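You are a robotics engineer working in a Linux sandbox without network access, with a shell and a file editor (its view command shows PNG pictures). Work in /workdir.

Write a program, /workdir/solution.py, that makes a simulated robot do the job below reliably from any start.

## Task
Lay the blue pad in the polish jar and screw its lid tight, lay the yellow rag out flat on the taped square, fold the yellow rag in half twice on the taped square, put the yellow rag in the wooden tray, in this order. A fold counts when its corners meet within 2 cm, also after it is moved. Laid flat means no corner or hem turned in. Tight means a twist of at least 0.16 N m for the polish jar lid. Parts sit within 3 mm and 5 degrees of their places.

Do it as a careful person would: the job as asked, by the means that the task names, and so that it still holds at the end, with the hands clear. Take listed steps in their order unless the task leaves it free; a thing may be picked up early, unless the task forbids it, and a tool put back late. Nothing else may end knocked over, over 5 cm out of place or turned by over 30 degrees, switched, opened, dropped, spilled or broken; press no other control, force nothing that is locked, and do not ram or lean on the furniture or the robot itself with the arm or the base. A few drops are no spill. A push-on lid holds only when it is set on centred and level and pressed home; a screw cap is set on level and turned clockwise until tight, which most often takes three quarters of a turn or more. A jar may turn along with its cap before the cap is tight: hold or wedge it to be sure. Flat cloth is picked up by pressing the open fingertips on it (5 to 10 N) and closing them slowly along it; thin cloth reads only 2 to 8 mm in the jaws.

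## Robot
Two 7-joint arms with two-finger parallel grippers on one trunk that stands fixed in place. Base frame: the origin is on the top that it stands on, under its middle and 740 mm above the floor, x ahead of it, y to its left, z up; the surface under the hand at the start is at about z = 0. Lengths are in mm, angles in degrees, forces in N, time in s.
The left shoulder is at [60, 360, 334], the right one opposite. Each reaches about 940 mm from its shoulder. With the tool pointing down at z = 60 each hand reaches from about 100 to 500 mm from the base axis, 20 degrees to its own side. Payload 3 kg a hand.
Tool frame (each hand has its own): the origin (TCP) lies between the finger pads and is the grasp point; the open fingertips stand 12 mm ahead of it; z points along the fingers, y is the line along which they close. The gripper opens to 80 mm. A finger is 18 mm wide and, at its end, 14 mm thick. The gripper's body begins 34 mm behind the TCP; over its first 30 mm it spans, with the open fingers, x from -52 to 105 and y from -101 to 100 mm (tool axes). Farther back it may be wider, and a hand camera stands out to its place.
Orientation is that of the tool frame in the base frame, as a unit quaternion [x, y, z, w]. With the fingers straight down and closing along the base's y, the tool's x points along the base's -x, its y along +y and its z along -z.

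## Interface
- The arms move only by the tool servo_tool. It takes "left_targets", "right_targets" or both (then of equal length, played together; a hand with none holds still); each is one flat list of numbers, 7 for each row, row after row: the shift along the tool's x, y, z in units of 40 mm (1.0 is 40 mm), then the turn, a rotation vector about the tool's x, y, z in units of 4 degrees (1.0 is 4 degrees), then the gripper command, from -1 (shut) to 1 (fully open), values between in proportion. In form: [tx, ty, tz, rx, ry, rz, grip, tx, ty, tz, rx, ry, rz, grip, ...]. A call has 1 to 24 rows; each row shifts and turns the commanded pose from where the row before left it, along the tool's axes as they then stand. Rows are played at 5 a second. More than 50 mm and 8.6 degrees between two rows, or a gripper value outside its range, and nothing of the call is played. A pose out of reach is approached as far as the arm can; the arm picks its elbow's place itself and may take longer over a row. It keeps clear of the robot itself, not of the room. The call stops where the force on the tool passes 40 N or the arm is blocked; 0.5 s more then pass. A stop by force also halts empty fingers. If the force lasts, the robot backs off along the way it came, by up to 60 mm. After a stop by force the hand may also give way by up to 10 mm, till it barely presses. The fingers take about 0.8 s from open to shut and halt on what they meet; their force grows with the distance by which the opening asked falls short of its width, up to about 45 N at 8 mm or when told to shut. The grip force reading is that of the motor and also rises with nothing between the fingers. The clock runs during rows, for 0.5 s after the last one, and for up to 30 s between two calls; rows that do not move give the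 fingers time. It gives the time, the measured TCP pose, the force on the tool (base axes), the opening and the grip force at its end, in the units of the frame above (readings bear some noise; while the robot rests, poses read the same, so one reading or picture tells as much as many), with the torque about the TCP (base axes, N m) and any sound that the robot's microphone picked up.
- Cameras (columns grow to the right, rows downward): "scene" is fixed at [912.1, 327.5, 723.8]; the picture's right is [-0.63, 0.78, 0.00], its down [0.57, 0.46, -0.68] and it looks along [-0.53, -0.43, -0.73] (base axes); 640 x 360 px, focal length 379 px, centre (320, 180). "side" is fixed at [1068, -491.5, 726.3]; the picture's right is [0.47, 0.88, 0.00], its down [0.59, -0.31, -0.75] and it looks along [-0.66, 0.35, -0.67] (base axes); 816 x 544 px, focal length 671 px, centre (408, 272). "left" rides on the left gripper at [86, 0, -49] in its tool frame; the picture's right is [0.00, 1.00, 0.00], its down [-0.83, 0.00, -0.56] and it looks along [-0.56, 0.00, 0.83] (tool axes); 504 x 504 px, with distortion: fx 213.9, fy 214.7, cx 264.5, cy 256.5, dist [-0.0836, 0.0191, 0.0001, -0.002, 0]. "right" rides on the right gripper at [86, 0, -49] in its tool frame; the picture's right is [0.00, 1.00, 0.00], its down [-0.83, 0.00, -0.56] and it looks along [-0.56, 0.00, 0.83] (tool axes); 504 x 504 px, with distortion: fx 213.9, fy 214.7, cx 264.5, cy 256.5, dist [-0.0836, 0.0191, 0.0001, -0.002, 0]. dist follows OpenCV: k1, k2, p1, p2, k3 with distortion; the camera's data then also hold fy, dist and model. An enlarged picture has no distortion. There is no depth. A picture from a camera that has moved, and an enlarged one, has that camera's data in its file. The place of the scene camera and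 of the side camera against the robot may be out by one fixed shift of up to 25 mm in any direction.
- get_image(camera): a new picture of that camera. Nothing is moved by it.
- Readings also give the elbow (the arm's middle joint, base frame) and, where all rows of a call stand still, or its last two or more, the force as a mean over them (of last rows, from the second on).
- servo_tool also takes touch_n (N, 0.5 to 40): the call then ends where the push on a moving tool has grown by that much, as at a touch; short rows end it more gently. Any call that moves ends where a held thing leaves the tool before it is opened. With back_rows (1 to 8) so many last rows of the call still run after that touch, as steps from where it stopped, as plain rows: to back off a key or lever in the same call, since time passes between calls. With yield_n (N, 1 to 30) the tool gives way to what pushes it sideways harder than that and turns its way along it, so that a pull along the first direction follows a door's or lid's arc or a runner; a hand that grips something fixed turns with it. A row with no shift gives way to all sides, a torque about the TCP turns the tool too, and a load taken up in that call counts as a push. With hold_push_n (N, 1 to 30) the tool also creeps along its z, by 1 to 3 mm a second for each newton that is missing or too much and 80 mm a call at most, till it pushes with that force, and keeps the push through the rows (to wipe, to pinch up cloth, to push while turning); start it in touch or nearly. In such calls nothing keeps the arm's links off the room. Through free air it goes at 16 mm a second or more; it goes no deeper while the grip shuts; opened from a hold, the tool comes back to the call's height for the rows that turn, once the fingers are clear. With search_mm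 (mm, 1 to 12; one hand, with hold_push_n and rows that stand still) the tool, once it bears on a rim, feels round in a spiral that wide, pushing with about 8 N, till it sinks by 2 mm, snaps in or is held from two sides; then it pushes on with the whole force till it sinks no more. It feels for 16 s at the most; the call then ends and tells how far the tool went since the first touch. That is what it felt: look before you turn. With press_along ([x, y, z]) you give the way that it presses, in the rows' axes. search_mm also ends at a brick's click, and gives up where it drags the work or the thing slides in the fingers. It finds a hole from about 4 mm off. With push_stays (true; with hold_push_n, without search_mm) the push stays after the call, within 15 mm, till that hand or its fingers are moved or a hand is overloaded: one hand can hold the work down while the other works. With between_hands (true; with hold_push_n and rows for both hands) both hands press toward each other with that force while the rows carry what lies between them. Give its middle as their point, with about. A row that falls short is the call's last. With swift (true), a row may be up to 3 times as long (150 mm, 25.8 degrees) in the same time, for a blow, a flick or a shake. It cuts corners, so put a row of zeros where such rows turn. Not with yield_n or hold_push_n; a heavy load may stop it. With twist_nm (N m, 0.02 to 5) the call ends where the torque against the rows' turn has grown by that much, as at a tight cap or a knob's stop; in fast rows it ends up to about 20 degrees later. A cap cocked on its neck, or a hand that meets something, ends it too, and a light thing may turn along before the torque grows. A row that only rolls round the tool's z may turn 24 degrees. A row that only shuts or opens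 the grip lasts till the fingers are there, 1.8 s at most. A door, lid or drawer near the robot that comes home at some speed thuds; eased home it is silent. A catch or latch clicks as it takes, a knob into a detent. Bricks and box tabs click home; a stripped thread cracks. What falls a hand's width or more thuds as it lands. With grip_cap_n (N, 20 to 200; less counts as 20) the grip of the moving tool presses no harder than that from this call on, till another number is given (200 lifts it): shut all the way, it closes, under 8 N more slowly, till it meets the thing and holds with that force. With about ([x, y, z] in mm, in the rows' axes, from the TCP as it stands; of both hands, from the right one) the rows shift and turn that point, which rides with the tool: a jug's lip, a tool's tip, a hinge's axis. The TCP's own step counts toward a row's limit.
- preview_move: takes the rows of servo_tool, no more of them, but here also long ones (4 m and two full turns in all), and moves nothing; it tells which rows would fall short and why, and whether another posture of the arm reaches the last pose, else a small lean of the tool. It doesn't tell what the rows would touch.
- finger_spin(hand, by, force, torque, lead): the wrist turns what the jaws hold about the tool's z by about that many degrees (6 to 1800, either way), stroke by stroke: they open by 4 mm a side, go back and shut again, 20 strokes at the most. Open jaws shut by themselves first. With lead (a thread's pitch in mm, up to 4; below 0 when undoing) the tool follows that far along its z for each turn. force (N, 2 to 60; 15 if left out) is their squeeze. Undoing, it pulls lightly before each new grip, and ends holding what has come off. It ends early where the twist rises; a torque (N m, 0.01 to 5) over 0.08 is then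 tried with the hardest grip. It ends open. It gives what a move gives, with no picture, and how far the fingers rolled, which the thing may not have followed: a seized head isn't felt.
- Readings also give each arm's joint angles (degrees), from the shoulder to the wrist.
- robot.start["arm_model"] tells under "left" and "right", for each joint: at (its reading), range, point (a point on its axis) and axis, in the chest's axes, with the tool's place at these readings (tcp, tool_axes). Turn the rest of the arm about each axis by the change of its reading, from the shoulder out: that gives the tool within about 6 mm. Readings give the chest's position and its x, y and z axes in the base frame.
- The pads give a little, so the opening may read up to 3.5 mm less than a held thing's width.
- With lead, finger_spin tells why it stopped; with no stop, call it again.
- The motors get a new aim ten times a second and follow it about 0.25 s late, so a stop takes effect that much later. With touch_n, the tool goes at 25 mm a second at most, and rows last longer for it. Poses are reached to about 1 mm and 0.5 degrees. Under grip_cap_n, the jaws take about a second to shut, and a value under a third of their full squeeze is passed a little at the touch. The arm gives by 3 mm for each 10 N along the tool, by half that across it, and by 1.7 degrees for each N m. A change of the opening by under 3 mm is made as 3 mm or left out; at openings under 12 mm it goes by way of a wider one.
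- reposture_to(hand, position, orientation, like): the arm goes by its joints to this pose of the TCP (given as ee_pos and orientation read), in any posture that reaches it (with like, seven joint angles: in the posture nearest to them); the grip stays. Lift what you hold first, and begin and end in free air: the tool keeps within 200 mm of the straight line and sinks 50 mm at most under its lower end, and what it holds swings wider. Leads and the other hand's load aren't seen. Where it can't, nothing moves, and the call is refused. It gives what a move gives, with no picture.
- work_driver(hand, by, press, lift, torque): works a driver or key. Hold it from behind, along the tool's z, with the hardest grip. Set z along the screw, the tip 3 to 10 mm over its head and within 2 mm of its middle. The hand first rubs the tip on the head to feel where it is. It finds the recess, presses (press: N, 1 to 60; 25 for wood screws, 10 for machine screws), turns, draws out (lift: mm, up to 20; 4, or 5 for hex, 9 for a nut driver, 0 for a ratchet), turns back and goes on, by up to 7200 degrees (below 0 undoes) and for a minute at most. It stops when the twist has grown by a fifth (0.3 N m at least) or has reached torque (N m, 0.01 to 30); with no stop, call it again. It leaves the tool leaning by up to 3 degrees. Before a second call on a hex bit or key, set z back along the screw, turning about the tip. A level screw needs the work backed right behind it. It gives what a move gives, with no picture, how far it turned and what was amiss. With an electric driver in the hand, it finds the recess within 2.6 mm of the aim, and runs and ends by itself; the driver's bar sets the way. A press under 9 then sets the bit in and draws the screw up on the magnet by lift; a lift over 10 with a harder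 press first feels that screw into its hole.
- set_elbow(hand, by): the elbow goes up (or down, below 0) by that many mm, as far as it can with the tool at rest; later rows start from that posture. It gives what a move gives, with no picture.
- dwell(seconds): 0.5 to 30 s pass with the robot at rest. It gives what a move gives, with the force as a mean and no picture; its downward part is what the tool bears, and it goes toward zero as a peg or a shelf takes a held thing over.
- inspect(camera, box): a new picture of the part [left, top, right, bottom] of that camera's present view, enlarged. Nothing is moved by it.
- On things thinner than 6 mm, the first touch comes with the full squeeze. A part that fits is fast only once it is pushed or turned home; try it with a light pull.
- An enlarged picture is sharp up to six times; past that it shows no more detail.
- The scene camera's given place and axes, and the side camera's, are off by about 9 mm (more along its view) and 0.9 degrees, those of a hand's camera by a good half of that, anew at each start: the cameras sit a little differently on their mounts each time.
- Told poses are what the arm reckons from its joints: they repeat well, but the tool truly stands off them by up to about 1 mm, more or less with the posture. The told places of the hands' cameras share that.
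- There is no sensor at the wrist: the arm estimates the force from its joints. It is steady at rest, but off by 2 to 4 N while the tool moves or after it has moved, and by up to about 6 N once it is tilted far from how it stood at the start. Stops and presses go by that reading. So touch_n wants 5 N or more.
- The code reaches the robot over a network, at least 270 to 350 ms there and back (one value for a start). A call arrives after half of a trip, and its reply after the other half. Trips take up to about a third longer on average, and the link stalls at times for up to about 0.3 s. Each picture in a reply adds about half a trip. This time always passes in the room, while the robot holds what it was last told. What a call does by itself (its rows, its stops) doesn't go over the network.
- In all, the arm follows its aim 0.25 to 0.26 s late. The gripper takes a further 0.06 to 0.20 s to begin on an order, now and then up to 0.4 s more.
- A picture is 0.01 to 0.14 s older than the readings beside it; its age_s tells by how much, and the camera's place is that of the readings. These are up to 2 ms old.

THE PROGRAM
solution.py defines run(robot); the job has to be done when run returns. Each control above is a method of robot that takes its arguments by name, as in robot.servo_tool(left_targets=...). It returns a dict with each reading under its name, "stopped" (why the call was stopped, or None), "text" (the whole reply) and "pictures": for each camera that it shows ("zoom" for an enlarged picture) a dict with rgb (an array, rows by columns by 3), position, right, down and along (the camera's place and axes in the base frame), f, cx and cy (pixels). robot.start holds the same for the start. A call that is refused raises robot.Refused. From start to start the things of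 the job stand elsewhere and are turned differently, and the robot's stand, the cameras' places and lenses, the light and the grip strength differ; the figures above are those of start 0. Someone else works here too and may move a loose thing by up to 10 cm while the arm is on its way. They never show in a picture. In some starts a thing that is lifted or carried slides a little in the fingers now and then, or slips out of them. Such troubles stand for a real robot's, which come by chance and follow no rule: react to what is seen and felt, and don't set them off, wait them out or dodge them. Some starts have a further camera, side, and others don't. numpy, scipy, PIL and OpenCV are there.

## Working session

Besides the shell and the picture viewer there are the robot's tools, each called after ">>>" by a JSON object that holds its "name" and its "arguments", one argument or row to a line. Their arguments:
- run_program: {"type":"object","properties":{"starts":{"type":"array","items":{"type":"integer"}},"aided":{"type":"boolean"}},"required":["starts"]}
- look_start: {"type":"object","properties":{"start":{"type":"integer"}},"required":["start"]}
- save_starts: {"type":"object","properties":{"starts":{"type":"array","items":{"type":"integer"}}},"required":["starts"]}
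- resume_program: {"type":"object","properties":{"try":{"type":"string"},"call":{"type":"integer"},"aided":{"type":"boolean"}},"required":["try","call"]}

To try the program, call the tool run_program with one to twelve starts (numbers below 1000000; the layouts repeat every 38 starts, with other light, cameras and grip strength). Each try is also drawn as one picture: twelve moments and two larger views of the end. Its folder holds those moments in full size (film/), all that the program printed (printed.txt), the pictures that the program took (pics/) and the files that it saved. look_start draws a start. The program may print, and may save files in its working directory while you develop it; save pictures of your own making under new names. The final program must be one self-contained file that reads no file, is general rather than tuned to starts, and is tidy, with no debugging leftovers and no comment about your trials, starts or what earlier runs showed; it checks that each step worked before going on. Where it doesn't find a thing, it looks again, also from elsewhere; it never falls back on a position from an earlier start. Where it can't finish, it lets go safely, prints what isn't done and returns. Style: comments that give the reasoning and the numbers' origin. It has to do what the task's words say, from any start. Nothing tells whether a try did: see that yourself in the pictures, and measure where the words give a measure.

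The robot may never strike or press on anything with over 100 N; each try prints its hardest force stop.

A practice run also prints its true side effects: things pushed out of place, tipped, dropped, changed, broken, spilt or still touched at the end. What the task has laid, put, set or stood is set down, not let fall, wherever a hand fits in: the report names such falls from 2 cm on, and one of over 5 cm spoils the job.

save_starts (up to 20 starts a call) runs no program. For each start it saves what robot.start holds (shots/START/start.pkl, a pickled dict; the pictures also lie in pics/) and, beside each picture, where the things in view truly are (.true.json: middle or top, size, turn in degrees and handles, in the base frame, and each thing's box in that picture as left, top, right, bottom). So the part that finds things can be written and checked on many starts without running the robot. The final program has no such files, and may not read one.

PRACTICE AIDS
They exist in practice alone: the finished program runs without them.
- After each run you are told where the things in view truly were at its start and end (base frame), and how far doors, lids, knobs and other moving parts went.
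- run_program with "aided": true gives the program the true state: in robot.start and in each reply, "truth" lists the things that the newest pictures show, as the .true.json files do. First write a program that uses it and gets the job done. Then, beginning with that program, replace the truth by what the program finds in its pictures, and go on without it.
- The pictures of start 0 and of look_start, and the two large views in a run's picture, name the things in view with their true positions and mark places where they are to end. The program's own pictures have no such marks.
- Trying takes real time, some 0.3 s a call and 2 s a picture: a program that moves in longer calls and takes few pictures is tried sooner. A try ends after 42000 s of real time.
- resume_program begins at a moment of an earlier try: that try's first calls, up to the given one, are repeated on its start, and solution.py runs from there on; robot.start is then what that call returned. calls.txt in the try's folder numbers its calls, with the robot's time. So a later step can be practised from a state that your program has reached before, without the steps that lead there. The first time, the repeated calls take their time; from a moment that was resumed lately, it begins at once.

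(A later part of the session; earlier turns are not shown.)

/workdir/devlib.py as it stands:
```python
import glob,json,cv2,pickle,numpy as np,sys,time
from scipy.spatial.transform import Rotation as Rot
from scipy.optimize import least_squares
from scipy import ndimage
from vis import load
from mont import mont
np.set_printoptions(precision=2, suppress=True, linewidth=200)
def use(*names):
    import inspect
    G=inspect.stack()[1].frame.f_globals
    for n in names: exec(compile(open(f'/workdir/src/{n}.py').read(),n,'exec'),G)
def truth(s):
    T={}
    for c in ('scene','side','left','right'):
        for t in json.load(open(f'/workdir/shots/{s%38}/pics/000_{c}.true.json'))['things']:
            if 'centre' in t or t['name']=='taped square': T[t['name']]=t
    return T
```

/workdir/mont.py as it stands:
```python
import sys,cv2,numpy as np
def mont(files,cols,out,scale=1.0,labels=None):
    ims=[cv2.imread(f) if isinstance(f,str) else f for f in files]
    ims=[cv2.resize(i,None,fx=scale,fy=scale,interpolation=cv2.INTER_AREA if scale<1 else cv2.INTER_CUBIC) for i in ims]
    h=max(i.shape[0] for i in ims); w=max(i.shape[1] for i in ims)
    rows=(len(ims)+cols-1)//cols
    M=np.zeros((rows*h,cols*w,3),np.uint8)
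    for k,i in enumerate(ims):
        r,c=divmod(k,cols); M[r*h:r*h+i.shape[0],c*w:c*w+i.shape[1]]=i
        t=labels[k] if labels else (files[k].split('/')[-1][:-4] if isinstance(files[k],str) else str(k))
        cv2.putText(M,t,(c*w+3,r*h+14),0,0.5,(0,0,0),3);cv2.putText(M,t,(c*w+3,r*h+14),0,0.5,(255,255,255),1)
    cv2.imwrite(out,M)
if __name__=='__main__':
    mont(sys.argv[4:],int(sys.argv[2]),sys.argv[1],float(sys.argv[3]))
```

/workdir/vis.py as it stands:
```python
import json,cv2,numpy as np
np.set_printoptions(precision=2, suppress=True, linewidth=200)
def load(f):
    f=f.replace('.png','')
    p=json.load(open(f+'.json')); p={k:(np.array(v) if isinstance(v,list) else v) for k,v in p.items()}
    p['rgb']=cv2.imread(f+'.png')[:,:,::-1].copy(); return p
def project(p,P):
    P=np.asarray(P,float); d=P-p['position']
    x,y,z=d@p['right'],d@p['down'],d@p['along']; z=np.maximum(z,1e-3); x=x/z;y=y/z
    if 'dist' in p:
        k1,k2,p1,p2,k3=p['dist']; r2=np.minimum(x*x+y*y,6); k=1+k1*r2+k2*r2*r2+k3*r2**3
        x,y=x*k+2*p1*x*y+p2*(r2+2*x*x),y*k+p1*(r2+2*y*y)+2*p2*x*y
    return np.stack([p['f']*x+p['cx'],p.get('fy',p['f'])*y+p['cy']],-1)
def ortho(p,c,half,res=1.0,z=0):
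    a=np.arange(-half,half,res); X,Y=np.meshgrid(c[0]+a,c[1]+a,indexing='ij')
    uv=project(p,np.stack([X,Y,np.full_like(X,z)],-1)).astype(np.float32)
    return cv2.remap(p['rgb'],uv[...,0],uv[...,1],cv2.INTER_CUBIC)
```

>>> {"name": "run_program", "arguments": {
  "starts": [100,101,102,103,104,105,106,107,108,109,110,111],
  "aided": true
}}

```text
start 100: the program ran to its end; ended at 385 s after 249 calls; force stops 1, the hardest at 40 N; side effects: none; picture: runs/042_start100/film.png
truly, at the start (base frame, mm): polish jar middle [444.0, 184.0, 38.0], turned 170.0 degrees; blue polish pad middle [523.0, 170.0, 20.0], turned 170.0 degrees; polish jar lid middle [629.0, 195.0, 15.0], turned 2.0 degrees; yellow rag middle [472.0, -135.0, 19.0], its own corners [[579.0, -167.0, 1.0], [546.0, -86.0, 1.0], [496.0, -42.0, 24.0], [334.0, -226.0, 2.0]], 29% lying open; taped square top [480.0, -140.0, 0.0], turned 90.0 degrees; wooden tray top [526.0, -500.0, 6.0], turned 94.0 degrees; polish board middle [523.0, 170.0, 6.0], turned 170.0 degrees; wooden tray middle [526.0, -500.0, 20.0], turned 94.0 degrees
truly, at the end (base frame, mm): polish jar middle [568.0, 245.0, 26.0], turned -37.0 degrees; blue polish pad middle [579.0, 259.0, 24.0], turned 144.0 degrees; polish jar lid middle [582.0, 263.0, 26.0], turned 139.0 degrees; yellow rag middle [472.0, -135.0, 19.0], its own corners [[579.0, -167.0, 1.0], [546.0, -86.0, 1.0], [496.0, -42.0, 24.0], [334.0, -226.0, 2.0]], 29% lying open; taped square top [480.0, -140.0, 0.0], turned 90.0 degrees; wooden tray top [526.0, -500.0, 6.0], turned 94.0 degrees; wooden tray middle [526.0, -500.0, 20.0], turned 94.0 degrees; polish board middle [523.0, 170.0, 6.0], turned 170.0 degrees

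start 101: the program ran to its end; ended at 489 s after 205 calls; force stops 0; side effects: none; picture: runs/042_start101/film.png
truly, at the start (base frame, mm): polish jar middle [471.0, 166.0, 38.0], turned 176.0 degrees; blue polish pad middle [550.0, 160.0, 20.0], turned 176.0 degrees; polish jar lid middle [648.0, 122.0, 17.0], turned -93.0 degrees; yellow rag middle [472.0, -135.0, 19.0], its own corners [[579.0, -167.0, 1.0], [546.0, -86.0, 1.0], [496.0, -42.0, 24.0], [334.0, -226.0, 2.0]], 29% lying open; taped square top [480.0, -140.0, 0.0], turned 90.0 degrees; wooden tray top [554.0, -508.0, 6.0], turned 81.0 degrees; polish board middle [550.0, 160.0, 6.0], turned 176.0 degrees; wooden tray middle [554.0, -508.0, 20.0], turned 81.0 degrees
truly, at the end (base frame, mm): polish jar middle [471.0, 165.0, 38.0], turned -114.0 degrees; blue polish pad middle [471.0, 167.0, 53.0], turned 123.0 degrees; polish jar lid middle [471.0, 165.0, 60.0], turned 3.0 degrees; yellow rag middle [552.0, -529.0, 10.0], its own corners [[485.0, -430.0, 8.0], [485.0, -427.0, 10.0], [485.0, -431.0, 14.0], [482.0, -434.0, 7.0]], 26% lying open; taped square top [480.0, -140.0, 0.0], turned 90.0 degrees; wooden tray top [554.0, -509.0, 6.0], turned 81.0 degrees; wooden tray middle [554.0, -509.0, 20.0], turned 81.0 degrees; polish board middle [551.0, 160.0, 6.0], turned 176.0 degrees

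start 102: the program ran to its end; ended at 427 s after 178 calls; force stops 0; side effects: none; picture: runs/042_start102/film.png
truly, at the start (base frame, mm): polish jar middle [460.0, 150.0, 38.0], turned -180.0 degrees; blue polish pad middle [606.0, 103.0, 17.0], turned -132.0 degrees; polish jar lid middle [646.0, 195.0, 15.0], turned 137.0 degrees; yellow rag middle [472.0, -135.0, 19.0], its own corners [[579.0, -167.0, 1.0], [546.0, -86.0, 1.0], [496.0, -42.0, 24.0], [334.0, -226.0, 2.0]], 29% lying open; taped square top [480.0, -140.0, 0.0], turned 90.0 degrees; wooden tray top [504.0, -506.0, 6.0], turned 93.0 degrees; wooden tray middle [504.0, -506.0, 20.0], turned 93.0 degrees; polish board middle [540.0, 150.0, 6.0], turned -180.0 degrees
truly, at the end (base frame, mm): polish jar middle [464.0, 152.0, 38.0], turned -114.0 degrees; blue polish pad middle [463.0, 152.0, 53.0], turned 69.0 degrees; polish jar lid middle [464.0, 152.0, 60.0], turned 128.0 degrees; yellow rag middle [507.0, -525.0, 10.0], its own corners [[420.0, -442.0, 7.0], [418.0, -440.0, 9.0], [419.0, -443.0, 17.0], [418.0, -448.0, 7.0]], 27% lying open; taped square top [480.0, -140.0, 0.0], turned 90.0 degrees; wooden tray top [504.0, -507.0, 6.0], turned 93.0 degrees; wooden tray middle [504.0, -507.0, 20.0], turned 93.0 degrees; polish board middle [541.0, 150.0, 6.0], turned 180.0 degrees

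start 103: the program ran to its end; ended at 495 s after 207 calls; force stops 0; side effects: none; picture: runs/042_start103/film.png
truly, at the start (base frame, mm): polish jar middle [482.0, 161.0, 38.0], turned 176.0 degrees; blue polish pad middle [562.0, 156.0, 20.0], turned 176.0 degrees; polish jar lid middle [663.0, 136.0, 19.0], turned 6.0 degrees; yellow rag middle [472.0, -135.0, 19.0], its own corners [[579.0, -167.0, 1.0], [546.0, -86.0, 1.0], [496.0, -42.0, 24.0], [334.0, -226.0, 2.0]], 29% lying open; taped square top [480.0, -140.0, 0.0], turned 90.0 degrees; wooden tray top [511.0, -491.0, 6.0], turned 85.0 degrees; polish board middle [562.0, 156.0, 6.0], turned 176.0 degrees; wooden tray middle [511.0, -491.0, 20.0], turned 85.0 degrees
truly, at the end (base frame, mm): polish jar middle [487.0, 158.0, 38.0], turned -69.0 degrees; blue polish pad middle [489.0, 159.0, 53.0], turned -62.0 degrees; polish jar lid middle [487.0, 158.0, 60.0], turned 43.0 degrees; yellow rag middle [509.0, -516.0, 10.0], its own corners [[434.0, -424.0, 9.0], [435.0, -421.0, 10.0], [434.0, -425.0, 26.0], [431.0, -428.0, 9.0]], 26% lying open; taped square top [480.0, -140.0, 0.0], turned 90.0 degrees; wooden tray top [510.0, -495.0, 6.0], turned 85.0 degrees; wooden tray middle [510.0, -495.0, 20.0], turned 85.0 degrees; polish board middle [562.0, 156.0, 6.0], turned 176.0 degrees

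start 104: the program ran to its end; ended at 431 s after 187 calls; force stops 1, the hardest at 40 N; side effects: none; picture: runs/042_start104/film.png
truly, at the start (base frame, mm): polish jar middle [453.0, 180.0, 38.0], turned 166.0 degrees; blue polish pad middle [531.0, 161.0, 20.0], turned 166.0 degrees; polish jar lid middle [629.0, 163.0, 19.0], turned 28.0 degrees; yellow rag middle [472.0, -135.0, 19.0], its own corners [[579.0, -167.0, 1.0], [546.0, -86.0, 1.0], [496.0, -42.0, 24.0], [334.0, -226.0, 2.0]], 29% lying open; taped square top [480.0, -140.0, 0.0], turned 90.0 degrees; wooden tray top [518.0, -503.0, 6.0], turned 93.0 degrees; polish board middle [531.0, 161.0, 6.0], turned 166.0 degrees; wooden tray middle [518.0, -503.0, 20.0], turned 93.0 degrees
truly, at the end (base frame, mm): polish jar middle [459.0, 180.0, 38.0], turned 29.0 degrees; blue polish pad middle [459.0, 181.0, 53.0], turned -109.0 degrees; polish jar lid middle [459.0, 180.0, 60.0], turned 176.0 degrees; yellow rag middle [518.0, -515.0, 11.0], its own corners [[435.0, -433.0, 7.0], [441.0, -431.0, 9.0], [433.0, -427.0, 12.0], [438.0, -429.0, 13.0]], 26% lying open; taped square top [480.0, -140.0, 0.0], turned 90.0 degrees; wooden tray top [518.0, -505.0, 6.0], turned 93.0 degrees; wooden tray middle [518.0, -505.0, 20.0], turned 93.0 degrees; polish board middle [532.0, 161.0, 6.0], turned 166.0 degrees

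start 105: the program ran to its end; ended at 345 s after 155 calls; force stops 0; side effects: none; picture: runs/042_start105/film.png
truly, at the start (base frame, mm): polish jar middle [435.0, 179.0, 38.0], turned 170.0 degrees; blue polish pad middle [514.0, 164.0, 20.0], turned 170.0 degrees; polish jar lid middle [619.0, 161.0, 19.0], turned 27.0 degrees; yellow rag middle [472.0, -135.0, 19.0], its own corners [[579.0, -167.0, 1.0], [546.0, -86.0, 1.0], [496.0, -42.0, 24.0], [334.0, -226.0, 2.0]], 29% lying open; taped square top [480.0, -140.0, 0.0], turned 90.0 degrees; wooden tray top [528.0, -496.0, 6.0], turned 86.0 degrees; polish board middle [514.0, 164.0, 6.0], turned 170.0 degrees; wooden tray middle [528.0, -496.0, 20.0], turned 86.0 degrees
truly, at the end (base frame, mm): polish jar middle [437.0, 174.0, 38.0], turned -121.0 degrees; blue polish pad middle [438.0, 174.0, 53.0], turned 118.0 degrees; polish jar lid middle [437.0, 174.0, 60.0], turned 14.0 degrees; yellow rag middle [520.0, -508.0, 10.0], its own corners [[441.0, -421.0, 7.0], [450.0, -417.0, 8.0], [445.0, -411.0, 9.0], [446.0, -413.0, 13.0]], 27% lying open; taped square top [480.0, -140.0, 0.0], turned 90.0 degrees; wooden tray top [528.0, -498.0, 6.0], turned 86.0 degrees; wooden tray middle [528.0, -498.0, 20.0], turned 86.0 degrees; polish board middle [514.0, 164.0, 6.0], turned 169.0 degrees

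start 106: the program ran to its end; ended at 584 s after 236 calls; force stops 0; side effects: none; picture: runs/042_start106/film.png
truly, at the start (base frame, mm): polish jar middle [448.0, 160.0, 38.0], turned 175.0 degrees; blue polish pad middle [528.0, 153.0, 20.0], turned 175.0 degrees; polish jar lid middle [609.0, 125.0, 19.0], turned -164.0 degrees; yellow rag middle [472.0, -135.0, 19.0], its own corners [[579.0, -167.0, 1.0], [546.0, -86.0, 1.0], [496.0, -42.0, 24.0], [334.0, -226.0, 2.0]], 29% lying open; taped square top [480.0, -140.0, 0.0], turned 90.0 degrees; wooden tray top [521.0, -495.0, 6.0], turned 87.0 degrees; polish board middle [528.0, 153.0, 6.0], turned 175.0 degrees; wooden tray middle [521.0, -495.0, 20.0], turned 87.0 degrees
truly, at the end (base frame, mm): polish jar middle [450.0, 159.0, 38.0], turned -15.0 degrees; blue polish pad middle [452.0, 159.0, 53.0], turned -137.0 degrees; polish jar lid middle [450.0, 159.0, 60.0], turned -70.0 degrees; yellow rag middle [517.0, -518.0, 10.0], its own corners [[434.0, -435.0, 7.0], [439.0, -427.0, 17.0], [438.0, -427.0, 12.0], [439.0, -428.0, 7.0]], 26% lying open; taped square top [480.0, -140.0, 0.0], turned 90.0 degrees; wooden tray top [520.0, -498.0, 6.0], turned 87.0 degrees; wooden tray middle [520.0, -498.0, 20.0], turned 87.0 degrees; polish board middle [529.0, 153.0, 6.0], turned 175.0 degrees

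start 107: the program ran to its end; ended at 457 s after 185 calls; force stops 0; side effects: none; picture: runs/042_start107/film.png
truly, at the start (base frame, mm): polish jar middle [462.0, 161.0, 38.0], turned 178.0 degrees; blue polish pad middle [542.0, 159.0, 20.0], turned 178.0 degrees; polish jar lid middle [655.0, 151.0, 19.0], turned -165.0 degrees; yellow rag middle [472.0, -135.0, 19.0], its own corners [[579.0, -167.0, 1.0], [546.0, -86.0, 1.0], [496.0, -42.0, 24.0], [334.0, -226.0, 2.0]], 29% lying open; taped square top [480.0, -140.0, 0.0], turned 90.0 degrees; wooden tray top [496.0, -509.0, 6.0], turned 97.0 degrees; polish board middle [542.0, 159.0, 6.0], turned 178.0 degrees; wooden tray middle [496.0, -509.0, 20.0], turned 97.0 degrees
truly, at the end (base frame, mm): polish jar middle [463.0, 162.0, 38.0], turned -105.0 degrees; blue polish pad middle [463.0, 164.0, 53.0], turned 131.0 degrees; polish jar lid middle [463.0, 162.0, 59.0], turned -176.0 degrees; yellow rag middle [492.0, -518.0, 10.0], its own corners [[399.0, -449.0, 7.0], [406.0, -442.0, 9.0], [398.0, -438.0, 13.0], [402.0, -440.0, 14.0]], 26% lying open; taped square top [480.0, -140.0, 0.0], turned 90.0 degrees; wooden tray top [496.0, -509.0, 6.0], turned 97.0 degrees; wooden tray middle [496.0, -509.0, 20.0], turned 97.0 degrees; polish board middle [542.0, 159.0, 6.0], turned 178.0 degrees

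start 108: the program ran to its end; ended at 489 s after 206 calls; force stops 0; side effects: none; picture: runs/042_start108/film.png
truly, at the start (base frame, mm): polish jar middle [495.0, 133.0, 38.0], turned 177.0 degrees; blue polish pad middle [575.0, 128.0, 20.0], turned 177.0 degrees; polish jar lid middle [652.0, 77.0, 17.0], turned -32.0 degrees; yellow rag middle [472.0, -185.0, 19.0], its own corners [[579.0, -217.0, 1.0], [546.0, -136.0, 1.0], [496.0, -92.0, 24.0], [334.0, -276.0, 2.0]], 29% lying open; taped square top [480.0, -190.0, 0.0], turned 90.0 degrees; wooden tray top [515.0, -547.0, 6.0], turned 83.0 degrees; wooden tray middle [515.0, -547.0, 20.0], turned 83.0 degrees; polish board middle [575.0, 128.0, 6.0], turned 177.0 degrees
truly, at the end (base frame, mm): polish jar middle [500.0, 130.0, 38.0], turned -108.0 degrees; blue polish pad middle [500.0, 129.0, 53.0], turned 158.0 degrees; polish jar lid middle [500.0, 130.0, 60.0], turned 103.0 degrees; yellow rag middle [513.0, -561.0, 10.0], its own corners [[443.0, -461.0, 12.0], [445.0, -462.0, 15.0], [440.0, -472.0, 7.0], [445.0, -463.0, 7.0]], 26% lying open; taped square top [480.0, -190.0, 0.0], turned 90.0 degrees; wooden tray top [515.0, -550.0, 6.0], turned 84.0 degrees; wooden tray middle [515.0, -550.0, 20.0], turned 84.0 degrees; polish board middle [575.0, 128.0, 6.0], turned 177.0 degrees

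start 109: the program ran to its end; ended at 392 s after 254 calls; force stops 0; side effects: none; picture: runs/042_start109/film.png
truly, at the start (base frame, mm): polish jar middle [455.0, 160.0, 38.0], turned 174.0 degrees; blue polish pad middle [535.0, 152.0, 20.0], turned 174.0 degrees; polish jar lid middle [610.0, 159.0, 19.0], turned 120.0 degrees; yellow rag middle [422.0, -135.0, 19.0], its own corners [[529.0, -167.0, 1.0], [496.0, -86.0, 1.0], [446.0, -42.0, 24.0], [284.0, -226.0, 2.0]], 29% lying open; taped square top [430.0, -140.0, 0.0], turned 90.0 degrees; wooden tray top [482.0, -485.0, 6.0], turned 88.0 degrees; polish board middle [535.0, 152.0, 6.0], turned 174.0 degrees; wooden tray middle [482.0, -485.0, 20.0], turned 88.0 degrees
truly, at the end (base frame, mm): polish jar middle [502.0, 154.0, 53.0], turned -179.0 degrees; blue polish pad middle [488.0, 161.0, 20.0], turned -88.0 degrees; polish jar lid middle [610.0, 159.0, 19.0], turned 120.0 degrees; yellow rag middle [422.0, -135.0, 19.0], its own corners [[529.0, -167.0, 1.0], [496.0, -86.0, 1.0], [446.0, -42.0, 24.0], [284.0, -226.0, 2.0]], 29% lying open; taped square top [430.0, -140.0, 0.0], turned 90.0 degrees; wooden tray top [482.0, -485.0, 6.0], turned 88.0 degrees; wooden tray middle [482.0, -485.0, 20.0], turned 88.0 degrees; polish board middle [535.0, 152.0, 6.0], turned 174.0 degrees

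start 110: the program ran to its end; ended at 1550 s after 548 calls; force stops 3, the hardest at 42 N; side effects: none; picture: runs/042_start110/film.png
truly, at the start (base frame, mm): polish jar middle [465.0, 153.0, 38.0], turned -179.0 degrees; blue polish pad middle [641.0, 123.0, 20.0], turned -37.0 degrees; polish jar lid middle [662.0, 200.0, 14.0], turned 50.0 degrees; yellow rag middle [472.0, -135.0, 19.0], its own corners [[579.0, -167.0, 1.0], [546.0, -86.0, 1.0], [496.0, -42.0, 24.0], [334.0, -226.0, 2.0]], 29% lying open; taped square top [480.0, -140.0, 0.0], turned 90.0 degrees; wooden tray top [560.0, -496.0, 6.0], turned 83.0 degrees; polish board middle [545.0, 155.0, 6.0], turned -179.0 degrees; wooden tray middle [560.0, -496.0, 20.0], turned 83.0 degrees
truly, at the end (base frame, mm): polish jar middle [460.0, 152.0, 38.0], turned 58.0 degrees; blue polish pad middle [458.0, 152.0, 53.0], turned -158.0 degrees; polish jar lid middle [460.0, 152.0, 60.0], turned -154.0 degrees; yellow rag middle [488.0, -137.0, 1.0], its own corners [[655.0, 49.0, 1.0], [322.0, 50.0, 1.0], [320.0, -318.0, 11.0], [647.0, -326.0, 1.0]], 99% lying open; taped square top [480.0, -140.0, 0.0], turned 90.0 degrees; wooden tray top [560.0, -496.0, 6.0], turned 83.0 degrees; polish board middle [546.0, 154.0, 6.0], turned -179.0 degrees

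start 111: the program ran to its end; ended at 473 s after 200 calls; force stops 0; side effects: none; picture: runs/042_start111/film.png
truly, at the start (base frame, mm): polish jar middle [468.0, 154.0, 38.0], turned 175.0 degrees; blue polish pad middle [548.0, 147.0, 20.0], turned 175.0 degrees; polish jar lid middle [652.0, 112.0, 17.0], turned -39.0 degrees; yellow rag middle [472.0, -135.0, 19.0], its own corners [[579.0, -167.0, 1.0], [546.0, -86.0, 1.0], [496.0, -42.0, 24.0], [334.0, -226.0, 2.0]], 29% lying open; taped square top [480.0, -140.0, 0.0], turned 90.0 degrees; wooden tray top [497.0, -493.0, 6.0], turned 85.0 degrees; polish board middle [548.0, 147.0, 6.0], turned 175.0 degrees; wooden tray middle [497.0, -493.0, 20.0], turned 85.0 degrees
truly, at the end (base frame, mm): polish jar middle [467.0, 153.0, 38.0], turned -119.0 degrees; blue polish pad middle [464.0, 154.0, 53.0], turned 120.0 degrees; polish jar lid middle [467.0, 153.0, 60.0], turned 45.0 degrees; yellow rag middle [496.0, -515.0, 10.0], its own corners [[424.0, -421.0, 9.0], [425.0, -420.0, 19.0], [422.0, -421.0, 19.0], [419.0, -427.0, 9.0]], 26% lying open; taped square top [480.0, -140.0, 0.0], turned 90.0 degrees; wooden tray top [497.0, -495.0, 6.0], turned 85.0 degrees; wooden tray middle [497.0, -495.0, 20.0], turned 85.0 degrees; polish board middle [549.0, 147.0, 6.0], turned 175.0 degrees
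```

```bash
cd /workdir; for s in 100 109; do echo "== $s"; cut -c1-150 runs/042_start$s/log.txt | head -45; done
```

```text
== 100
VAR tmax=1500 st=3.3 tn=7 sh=2 gap=11
SAW t30 jar [-35.9,323.6,63.1] t0 fit 0.52 err [0.1,0.6,-0.4] t0
SAW t40 pad [42.1,309.8,28.2] t2 fit 0.49 err [-0.5,0.6,0.2] t0
   last look pad 0.51 of 0.49
  gripped t56 [42.2,310.0,33.0] F[0,1,1] M0.07 w25.8 g8 
   last look jar 0.56 of 0.52
  laid t67 [-36.4,324.3,134.9] F[0,-1,0] M-0.07 w41.6 g0 
SAW t75 jar [-36.7,323.5,63.4] t0 fit 0.57 err [-0.3,0.5,-0.1] t0
SAW t86 lid [149.8,335.6,21.5] t16 fit 0.49 err [-0.0,-0.0,-0.2] t19
   last look lid 0.42 of 0.49
  gripped t95 [149.6,335.7,22.5] F[1,1,0] M0.10 w52.8 g22 
   last look jar 0.70 of 0.57
  set on 10.7 t103 [-36.5,323.7,74.1] F[-1,0,0] M-0.03 w52.8 g22 
  stroke t110 [-34.9,322.6,68.0] F[-3,0,20] M0.09 w52.8 g22 
  stroke t126 [-34.2,323.1,64.3] F[1,1,20] M0.13 w52.2 g22 
    cut 138 stopped in row 9 (left hand): the force on the tool passed its limit at 40 N (the readings are from after the stop); the commanded pose is
  stroke t138 [-33.2,323.2,46.3] F[0,0,3] M0.02 w51.2 g22 
SAW t153 lid [-20.4,304.3,67.9] t64 fit 0.14 err [-106.1,-104.6,38.7] t89
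SAW t163 jar [-56.8,316.6,22.7] t24 fit 0.18 err [-121.5,-94.8,-26.5] t89
SAW t178 jar [-19.3,72.0,43.9] t18 fit 0.21 err [-85.3,-323.3,-6.4] t89
SAW t188 jar [15.5,63.7,37.7] t35 fit 0.25 err [-60.5,-325.2,-9.2] t89
SAW t205 jar [39.1,378.4,47.6] t11 fit 0.29 err [-26.0,-24.3,-3.4] t89
   last look jar 0.29 of 0.29
  gripped t215 [40.7,379.0,32.7] F[-2,-2,1] M0.11 w0.0 g15 
SAW t227 jar [53.6,348.7,24.5] t74 fit 0.26 err [-19.1,-16.1,-8.4] t89
SAW t243 jar [-2.7,86.7,15.0] t30 fit 0.18 err [-103.3,-297.0,-33.2] t89
SAW t254 jar [84.2,380.2,50.5] t3 fit 0.35 err [-4.2,-2.5,-1.0] t89
SAW t264 pad [183.5,204.9,12.1] t64 fit 0.19 err [85.8,-200.2,-15.4] t89
SAW t284 pad [161.2,205.3,6.4] t65 fit 0.21 err [62.1,-200.0,-20.9] t89
SAW t295 pad [-195.3,197.5,4.7] t27 fit 0.19 err [-291.7,-203.2,-26.5] t89
SAW t311 pad [-190.3,205.7,8.0] t64 fit 0.25 err [-289.7,-199.5,-19.5] t89
SAW t323 pad [152.1,205.9,6.2] t66 fit 0.21 err [53.2,-199.4,-21.2] t89
SAW t337 pad [194.4,196.5,2.4] t13 fit 0.24 err [94.6,-203.0,-29.4] t89
SAW t349 pad [-180.7,186.1,9.7] t56 fit 0.16 err [-285.1,-208.3,-18.7] t89
SAW t370 pad [198.9,164.6,11.8] t61 fit 0.20 err [93.0,-233.4,-16.0] t89
SAW t381 pad [-168.1,205.3,6.3] t67 fit 0.20 err [-266.8,-200.0,-20.8] t89
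Traceback (most recent call last):
  File "solution.py", line 1473, in run
    polish.do()
    ~~~~~~~~~^^
  File "solution.py", line 670, in do
    self.lay_pad(jar)
    ~~~~~~~~~~~~^^^^^
  File "solution.py", line 806, in lay_pad
    jar = self.carry(PAD, jar)
== 109
VAR tmax=1500 st=3.3 tn=7 sh=2 gap=11
SAW t31 jar [25.1,300.2,64.9] t1 fit 0.54 err [-0.1,-0.2,1.4] t0
SAW t42 pad [104.4,292.4,29.5] t1 fit 0.51 err [-0.3,-0.0,1.5] t0
   last look pad 0.59 of 0.51
  gripped t57 [103.9,292.0,34.3] F[0,-1,1] M0.01 w26.2 g8 
   last look jar 0.60 of 0.54
  laid t69 [24.2,299.9,136.7] F[3,0,0] M0.02 w41.8 g0 
SAW t77 jar [22.7,300.8,64.7] t0 fit 0.55 err [-0.2,0.4,1.2] t0
SAW t88 pad [26.8,300.6,70.2] t21 fit 0.47 err [3.0,-3.3,-60.2] t2
   last look pad 0.39 of 0.47
  gripped t99 [28.1,300.2,73.9] F[-1,0,0] M0.25 w23.9 g0 
SAW t113 jar [0.5,298.3,64.5] t1 fit 0.54 err [-0.6,-0.6,1.0] t0
SAW t123 pad [-2.4,292.9,56.2] t32 fit 0.41 err [-63.2,-13.4,29.5] t180
   last look pad 0.35 of 0.41
  gripped t136 [2.3,303.6,76.0] F[0,-2,-1] M-0.01 w52.1 g0 
SAW t149 jar [0.4,293.4,64.5] t0 fit 0.53 err [0.5,-0.3,1.0] t0
SAW t159 pad [-1.0,289.7,70.1] t18 fit 0.44 err [-59.0,-10.6,42.4] t180
   last look pad 0.44 of 0.44
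  gripped t174 [-0.5,289.4,74.6] F[2,1,0] M-0.06 w23.9 g0 
SAW t187 jar [0.4,303.8,64.2] t1 fit 0.61 err [-0.1,0.3,0.7] t0
SAW t197 pad [1.3,304.5,70.5] t11 fit 0.40 err [-58.9,1.1,42.7] t180
   last look pad 0.35 of 0.40
  gripped t209 [2.0,305.1,74.7] F[0,-1,-2] M0.05 w23.9 g0 
SAW t223 jar [-40.4,303.6,57.8] t16 fit 0.50 err [-0.3,0.2,1.3] t16
   last look jar 0.61 of 0.50
  gripped t239 [-36.4,303.4,43.9] F[1,-2,-1] M-0.09 w51.3 g30 
SAW t258 jar [71.7,293.9,80.7] t1 fit 0.54 err [-0.4,-0.3,2.2] t0
SAW t269 pad [35.2,283.0,77.0] t24 fit 0.17 err [-24.3,-21.3,49.6] t180
SAW t290 pad [-187.2,206.3,11.5] t61 fit 0.22 err [-246.1,-102.1,-12.3] t180
SAW t301 pad [176.4,186.9,17.9] t74 fit 0.21 err [118.3,-122.3,-4.3] t180
SAW t318 pad [-195.1,200.8,4.0] t20 fit 0.21 err [-251.7,-98.4,-23.6] t180
SAW t330 pad [150.7,207.6,3.3] t69 fit 0.12 err [92.8,-101.4,-19.5] t180
SAW t345 pad [-195.5,198.4,6.8] t22 fit 0.23 err [-251.0,-104.8,-20.6] t180
SAW t356 pad [195.8,197.9,8.4] t25 fit 0.24 err [136.4,-106.6,-18.8] t180
SAW t376 pad [201.7,194.2,12.8] t55 fit 0.18 err [137.3,-106.3,-11.8] t180
SAW t388 pad [-188.1,206.5,11.7] t62 fit 0.20 err [-247.0,-101.9,-12.1] t180
Traceback (most recent call last):
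  File "solution.py", line 1473, in run
    polish.do()
    ~~~~~~~~~^^
  File "solution.py", line 670, in do
    self.lay_pad(jar)
    ~~~~~~~~~~~~^^^^^
  File "solution.py", line 806, in lay_pad
    jar = self.carry(PAD, jar)
```

```bash
cd /workdir; python sp.py 042; grep -h -E 'gaps' runs/042*/log.txt | tr '\n' ';'; echo; grep -E 'line|TRAY|scoop' runs/042*/log.txt | sed -E 's|runs/042_start||; s|/log.txt:||' | tr '\n' ';'
```

```text
100
101 x296>F.95/s7/z14 R366>F.99/s5/z4 L327>F1.00/s6/z2 L367>F1.00/s3/z3 fold1:52*>H3/s2 fold2>Q15/s2 ?>Q8/s3
102 x295>F.95/s40/z6 L361>F1.00/s3/z5 fold1:52**>H3/s4 fold2*>Q14/s2 ?>Q11/s3
103 x297>F.97/s6/z15 R365*>F1.00/s6/z1 L323>F1.00/s7/z3 L380>F1.00/s6/z17 fold1:52*>H8/s5 fold2>Q21/s3 ?>Q17/s2
104 x308>F.96/s5/z32 R368>F1.00/s5/z2 L323!F>F.99/s6/z1 fold1:52>H9/s5 fold2>Q16/s6 ?>Q9/s9
105 x296>F.99/s4/z1 fold1:52>H10/s5 fold2>Q15/s2 ?>Q11/s3
106 x300>F.92/s38/z5 R369>F1.00/s4/z2 fold1:52>H13/s11 shake>C46 x350>F.92/s19/z8 R314>F1.00/s6/z6 R369>F1.00/s6/z6 fold1:52>H3/s2 fold2>Q15/s3 ?>Q13/s2
107 x294>F.96/s8/z16 R361>F1.00/s5/z1 L310>F.99/s6/z1 fold1:52>H9/s5 fold2>Q13/s4 ?>Q12/s2
108 x294>F.97/s40/z2 L361>F1.00/s4/z6 L322>F1.00/s4/z3 fold1:52>H3/s3 fold2>Q17/s3 ?>Q13/s2
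109
110 x309>F.96/s6/z15 R346*>F1.00/s6/z1 L316>F1.00/s9/z1 L379>F1.00/s7/z2 fold1:52>C36 shake>C59 x346>C60 x278>C55 x339!F>C46 shake!arm>C20 x172LOST**!F!reach>C20 x-***!reach>C20 x-***!reach>C19 shake!arm>C20 x378!arm>C32 x395>C62 x347>F.96/s16/z22 L298>F.98/s6/z15 L378>F.98/s8/z16 L330>F.99/s5/z20 L377>F.99/s7/z20 R309*>F.89/s25/z20 shake>C32 x378>C89 x315>C94 x341>F.89/s6/z11 L321>F.86/s6/z16 L305>F.90/s3/z13 L329>F.99/s9/z8 L375>F.99/s9/z11
111 x298>F.94/s13/z16 R356>F.99/s7/z3 R331>F.98/s5/z4 R362>F1.00/s4/z5 fold1:52>H6/s6 fold2>Q23/s3 ?>Q13/s2
  gaps [4,1,0,8] z [2,4,2,1];  gaps [10,4,0,2] z [1,2,1,1];  gaps [6,1,3,6] z [1,3,2,2];  gaps [4,1,2,1] z [1,3,5,1];  gaps [3,4,2,7] z [1,1,1,1];  gaps [10,7,3,1] z [1,3,1,1];  gaps [4,9,4,7] z [1,17,14,1];  gaps [5,7,2,8] z [1,2,2,1];  gaps [10,4,2,1] z [1,1,1,1];  gaps [7,2,1,2] z [1,1,1,1];  gaps [5,1,2,7] z [2,1,1,1];  gaps [4,4,3,8] z [6,1,3,1];  gaps [11,3,1,1] z [1,5,1,6];  gaps [3,7,1,8] z [1,1,1,1];  gaps [11,6,1,0] z [1,1,1,1];  gaps [3,3,3,5] z [1,1,6,1];  gaps [6,3,4,3] z [1,1,3,2];  gaps [4,1,3,9] z [1,1,1,1];  gaps [10,3,5,2] z [1,1,1,1];  gaps [5,0,1,9] z [1,1,2,1];  gaps [8,2,1,17] z [4,6,9,20];  gaps [15,2,9,3] z [20,8,4,6];  gaps [15,4,18,6] z [8,3,1,1];  gaps [4,4,3,7] z [3,1,2,1];  gaps [10,4,1,8] z [1,4,3,2];  gaps [4,6,0,6] z [1,5,4,1];
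100  File "solution.py", line 1473, in run;100  File "solution.py", line 670, in do;100  File "solution.py", line 806, in lay_pad;100  File "solution.py", line 789, in carry;100  File "solution.py", line 709, in find;101  line 0.006;101  line 0.005;101  line 0.005;101  scoop w6.1;101  TRAY inset 4 misfit 5.5;101  line 0.006;102  line 0.004;102  line 0.005;102  line 0.005;102  scoop w6.3;102  TRAY inset 5 misfit 4.0;102  line 0.005;103  line 0.004;103  line 0.004;103  line 0.004;103  scoop w5.0;103  TRAY inset 1 misfit 3.9;103  line 0.007;104  line 0.004;104  line 0.003;104  line 0.004;104  scoop w5.3;104  TRAY inset 5 misfit 9.5;104  line 0.005;105  line 0.004;105  line 0.005;105  line 0.006;105  scoop w6.5;105  TRAY inset 6 misfit 5.4;105  line 0.006;106  line 0.005;106  line 0.005;106  line 0.004;106  scoop w4.8;106  TRAY inset 3 misfit 5.6;106  line 0.005;107  line 0.003;107  line 0.004;107  line 0.005;107  scoop w4.4;107  TRAY inset 9 misfit 6.0;107  line 0.006;108  line 0.004;108  line 0.004;108  line 0.005;108  scoop w4.3;108  TRAY inset 6 misfit 5.9;108  line 0.005;109  File "solution.py", line 1473, in run;109  File "solution.py", line 670, in do;109  File "solution.py", line 806, in lay_pad;109  File "solution.py", line 789, in carry;109  File "solution.py", line 709, in find;111  line 0.003;111  line 0.003;111  line 0.004;111  scoop w4.4;111  TRAY inset 5 misfit 4.1;111  line 0.005;
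```

View /workdir/runs/042_start100/film.png

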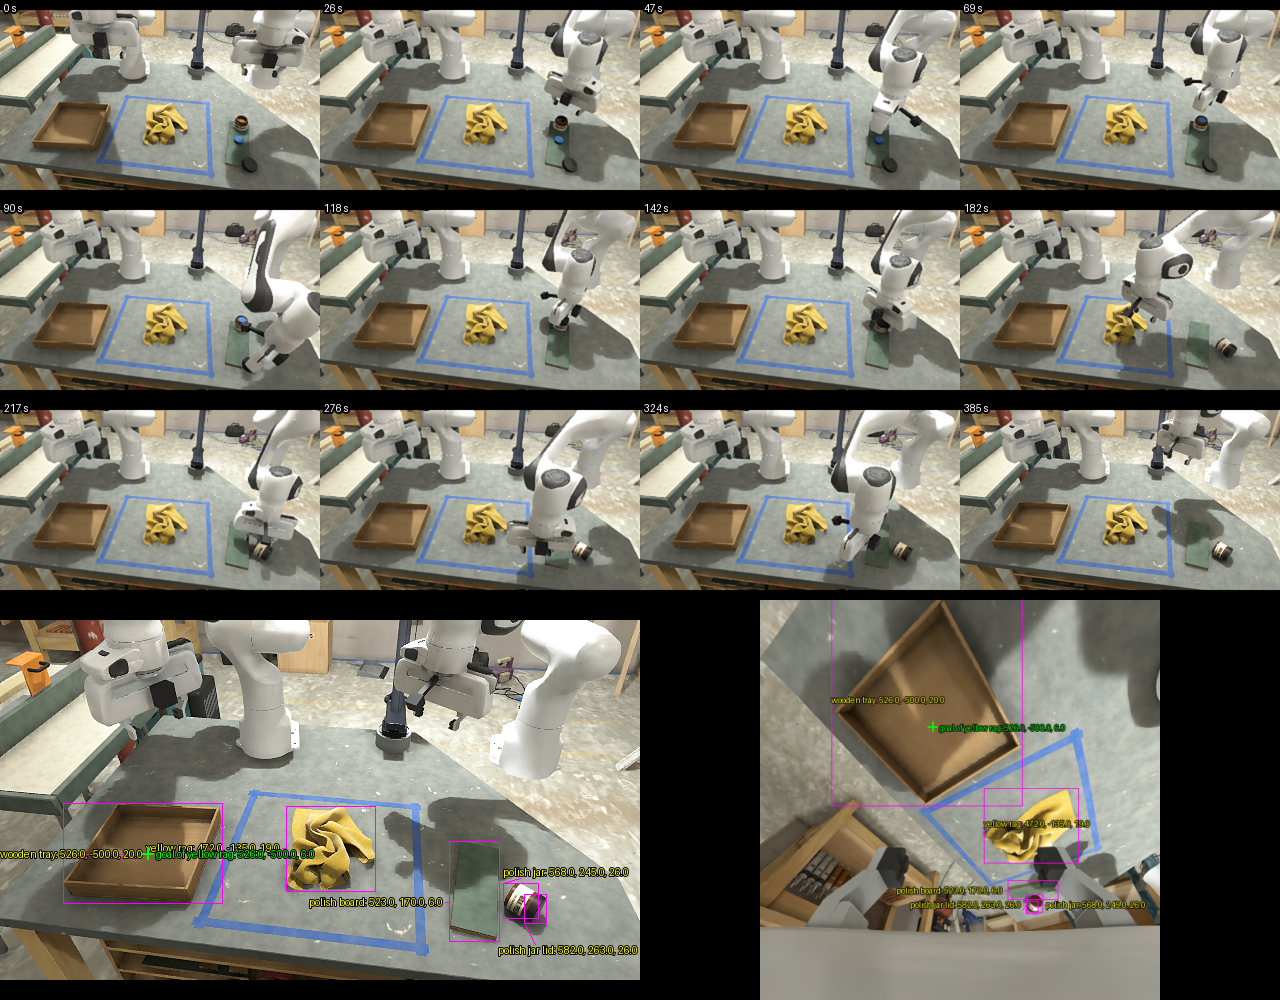

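```bash
cd /workdir; sed -n 50,110p runs/042_start100/calls.txt | tr '\n' ';'; echo; ls runs/042_start100/pics/*.png | sed 's|.*/||' | tr '\n' ' ' | cut -c1-900; echo; ls runs/042_start109/pics/*.png | sed 's|.*/||' | tr '\n' ' ' | cut -c1-700; echo;  grep -h -E 'stroke|LID' runs/042_start10[1-8]/log.txt runs/042_start11*/log.txt | cut -c1-90
```

```text
50 76.2 s inspect;51 79.6 s servo_tool;52 79.9 s inspect;53 81.9 s servo_tool;54 82.2 s inspect;55 84.2 s servo_tool;56 84.5 s inspect;57 86.5 s servo_tool;58 86.7 s inspect;59 89.7 s servo_tool;60 90.0 s inspect;61 91.5 s servo_tool;62 93.1 s servo_tool;63 95.0 s servo_tool;64 96.8 s servo_tool;65 99.0 s servo_tool;66 100.0 s servo_tool;67 100.4 s inspect;68 103.8 s servo_tool;69 110.4 s servo_tool;70 112.4 s servo_tool;71 116.0 s servo_tool;72 118.3 s servo_tool;73 126.0 s servo_tool;74 128.0 s servo_tool;75 131.6 s servo_tool;76 133.8 s servo_tool;77 138.1 s servo_tool;78 140.3 s servo_tool;79 142.3 s servo_tool;80 144.1 s servo_tool;81 145.1 s servo_tool;82 146.9 s servo_tool;83 147.2 s inspect;84 149.2 s servo_tool;85 149.5 s inspect;86 151.5 s servo_tool;87 151.8 s inspect;88 153.8 s servo_tool;89 154.1 s inspect;90 156.1 s servo_tool;91 156.4 s inspect;92 158.5 s servo_tool;93 158.8 s inspect;94 160.9 s servo_tool;95 161.2 s inspect;96 163.1 s servo_tool;97 163.4 s inspect;98 167.5 s servo_tool;99 167.8 s get_image;100 170.1 s servo_tool;101 171.7 s servo_tool;102 172.0 s inspect;103 174.0 s servo_tool;104 174.3 s inspect;105 176.3 s servo_tool;106 176.6 s inspect;107 178.5 s servo_tool;108 178.9 s inspect;109 181.7 s servo_tool;110 182.0 s inspect;
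000_left.png 000_right.png 000_scene.png 000_side.png 002_left.png 003_right.png 006_left.png 007_right.png 009_left.png 010_right.png 015_left.png 018_zoom.png 021_zoom.png 023_zoom.png 025_zoom.png 028_zoom.png 030_zoom.png 032_zoom.png 035_zoom.png 039_zoom.png 048_zoom.png 054_zoom.png 057_zoom.png 059_zoom.png 062_zoom.png 064_zoom.png 067_zoom.png 069_zoom.png 071_zoom.png 074_zoom.png 083_zoom.png 104_zoom.png 106_zoom.png 109_zoom.png 111_zoom.png 113_zoom.png 115_zoom.png 118_zoom.png 120_zoom.png 122_left.png 126_zoom.png 128_zoom.png 130_zoom.png 132_zoom.png 135_zoom.png 137_zoom.png 139_zoom.png 141_zoom.png 144_left.png 147_zoom.png 149_zoom.png 151_zoom.png 154_zoom.png 156_zoom.png 165_zoom.png 167_zoom.png 169_zoom.png 171_zoom.png 174_left.png 177_zoom.png 179_zoom.png 181_zoom.png 183_zoom.png 186_zoom.png 188_zoom.png 190_zoom.png 192_zoom.png 194_zoom.png 196_zoom.pn

000_left.png 000_right.png 000_scene.png 000_side.png 002_left.png 003_right.png 006_left.png 007_right.png 009_left.png 010_right.png 015_left.png 018_zoom.png 021_zoom.png 023_zoom.png 025_zoom.png 028_zoom.png 031_zoom.png 033_zoom.png 035_zoom.png 040_zoom.png 049_zoom.png 055_zoom.png 058_zoom.png 060_zoom.png 062_zoom.png 065_zoom.png 067_zoom.png 070_zoom.png 072_zoom.png 076_zoom.png 086_zoom.png 088_zoom.png 090_zoom.png 093_zoom.png 095_zoom.png 097_zoom.png 100_zoom.png 102_zoom.png 106_zoom.png 114_zoom.png 116_zoom.png 119_zoom.png 121_zoom.png 123_zoom.png 126_zoom.png 128_zoom.png 130_zoom.png 134_zoom.png 143_zoom.png 145_zoom.png 147_zoom.png 150_zoom.png 152_zoom.png 154_zo

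  stroke t110 [-7.7,304.9,69.0] F[-2,-1,22] M0.21 w52.1 g30 
  stroke t125 [-8.0,305.2,66.6] F[0,0,20] M0.37 w52.7 g31 
  stroke t136 [-5.8,304.2,69.1] F[1,-2,30] M0.28 w52.1 g30 
  LID height 2.5 tilt 1.8
  stroke t125 [-17.1,293.5,67.6] F[-2,3,20] M0.09 w52.8 g24 
  stroke t140 [-16.8,292.0,62.7] F[-1,2,20] M0.10 w52.2 g23 
  stroke t153 [-14.9,289.8,60.6] F[-1,-5,31] M0.16 w53.4 g24 
  LID height 2.9 tilt 3.6
  stroke t100 [4.6,299.2,65.2] F[0,-1,19] M0.15 w52.9 g20 
  stroke t115 [4.6,299.6,65.0] F[1,-1,20] M0.26 w52.2 g20 
  stroke t125 [7.0,297.7,61.6] F[-1,0,7] M0.20 w53.3 g20 
  LID height 2.6 tilt 2.2
  stroke t110 [-23.8,320.3,68.7] F[-3,4,18] M0.17 w52.7 g35 
  stroke t126 [-22.7,318.9,68.3] F[1,1,0] M0.15 w52.1 g36 
  stroke t136 [-19.7,317.2,70.1] F[0,1,2] M0.15 w52.4 g36 
  LID height 2.2 tilt 2.4
  stroke t110 [-42.0,315.3,67.9] F[1,-1,22] M-0.02 w52.9 g21 
  stroke t124 [-42.3,315.9,65.4] F[2,-1,20] M-0.02 w52.4 g22 
  stroke t136 [-40.3,315.0,68.1] F[2,-1,28] M0.18 w52.9 g21 
  LID height 3.2 tilt 2.7
  stroke t108 [-29.5,299.9,68.0] F[0,2,19] M0.18 w52.2 g19 
  stroke t125 [-29.4,299.1,63.4] F[1,-1,22] M0.12 w53.1 g20 
  stroke t135 [-29.6,298.9,65.4] F[1,0,-1] M0.12 w52.2 g19 
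  LID height 2.3 tilt 2.7
  stroke t114 [-16.2,300.2,68.5] F[-1,3,20] M0.03 w52.1 g30 
  stroke t130 [-15.9,298.5,63.3] F[1,-5,19] M0.10 w52.9 g30 
  stroke t142 [-13.3,298.1,66.2] F[-1,-1,30] M0.25 w52.3 g30 
  LID height 2.1 tilt 1.0
  stroke t142 [16.3,321.4,68.4] F[0,1,17] M0.02 w52.3 g33 
  stroke t157 [16.6,320.9,66.8] F[-1,2,22] M0.32 w52.6 g34 
  stroke t170 [18.9,320.4,68.5] F[-1,1,3] M0.07 w52.3 g33 
  LID height 2.6 tilt 1.6
  stroke t106 [-13.2,292.8,65.0] F[-2,6,19] M0.12 w53.1 g19 
  stroke t120 [-13.7,291.7,67.4] F[-1,0,0] M0.10 w52.2 g19 
  stroke t130 [-10.0,289.3,57.8] F[-1,-1,28] M0.21 w52.5 g20 
  LID height 1.9 tilt 2.4
  stroke t119 [-13.3,295.1,69.5] F[-2,2,20] M0.08 w52.1 g34 
  stroke t136 [-12.9,294.3,67.5] F[1,-1,21] M0.21 w52.8 g35 
  stroke t148 [-10.4,292.0,68.9] F[-1,-2,31] M0.16 w52.1 g34 
  LID height 2.9 tilt 0.2
```

```bash
cd /workdir; python - <<'E'
from devlib import *
import cv2
A=[('100',n) for n in ('083_zoom','104_zoom','106_zoom','109_zoom','111_zoom','122_left')]+[('109',n) for n in ('040_zoom','049_zoom','055_zoom','058_zoom','060_zoom','062_zoom','065_zoom','072_zoom','076_zoom','086_zoom','095_zoom','114_zoom')]
mont([cv2.resize(cv2.imread(f'runs/042_start{s}/pics/{n}.png'),(280,280),interpolation=cv2.INTER_AREA) for s,n in A],6,'/tmp/a.png',1.0,[s+' '+n for s,n in A])
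E
sed -n 28,50p runs/042_start109/calls.txt | tr '\n' ';'
```

```text
28 42.2 s servo_tool;29 42.5 s inspect;30 49.3 s servo_tool;31 52.0 s servo_tool;32 52.4 s inspect;33 53.9 s servo_tool;34 55.6 s servo_tool;35 57.8 s servo_tool;36 59.4 s servo_tool;37 61.0 s servo_tool;38 64.0 s servo_tool;39 64.3 s inspect;40 65.8 s servo_tool;41 67.3 s servo_tool;42 69.5 s servo_tool;43 70.6 s servo_tool;44 71.0 s inspect;45 73.1 s servo_tool;46 73.4 s inspect;47 75.4 s servo_tool;48 75.8 s inspect;49 77.9 s servo_tool;50 78.2 s inspect;
```

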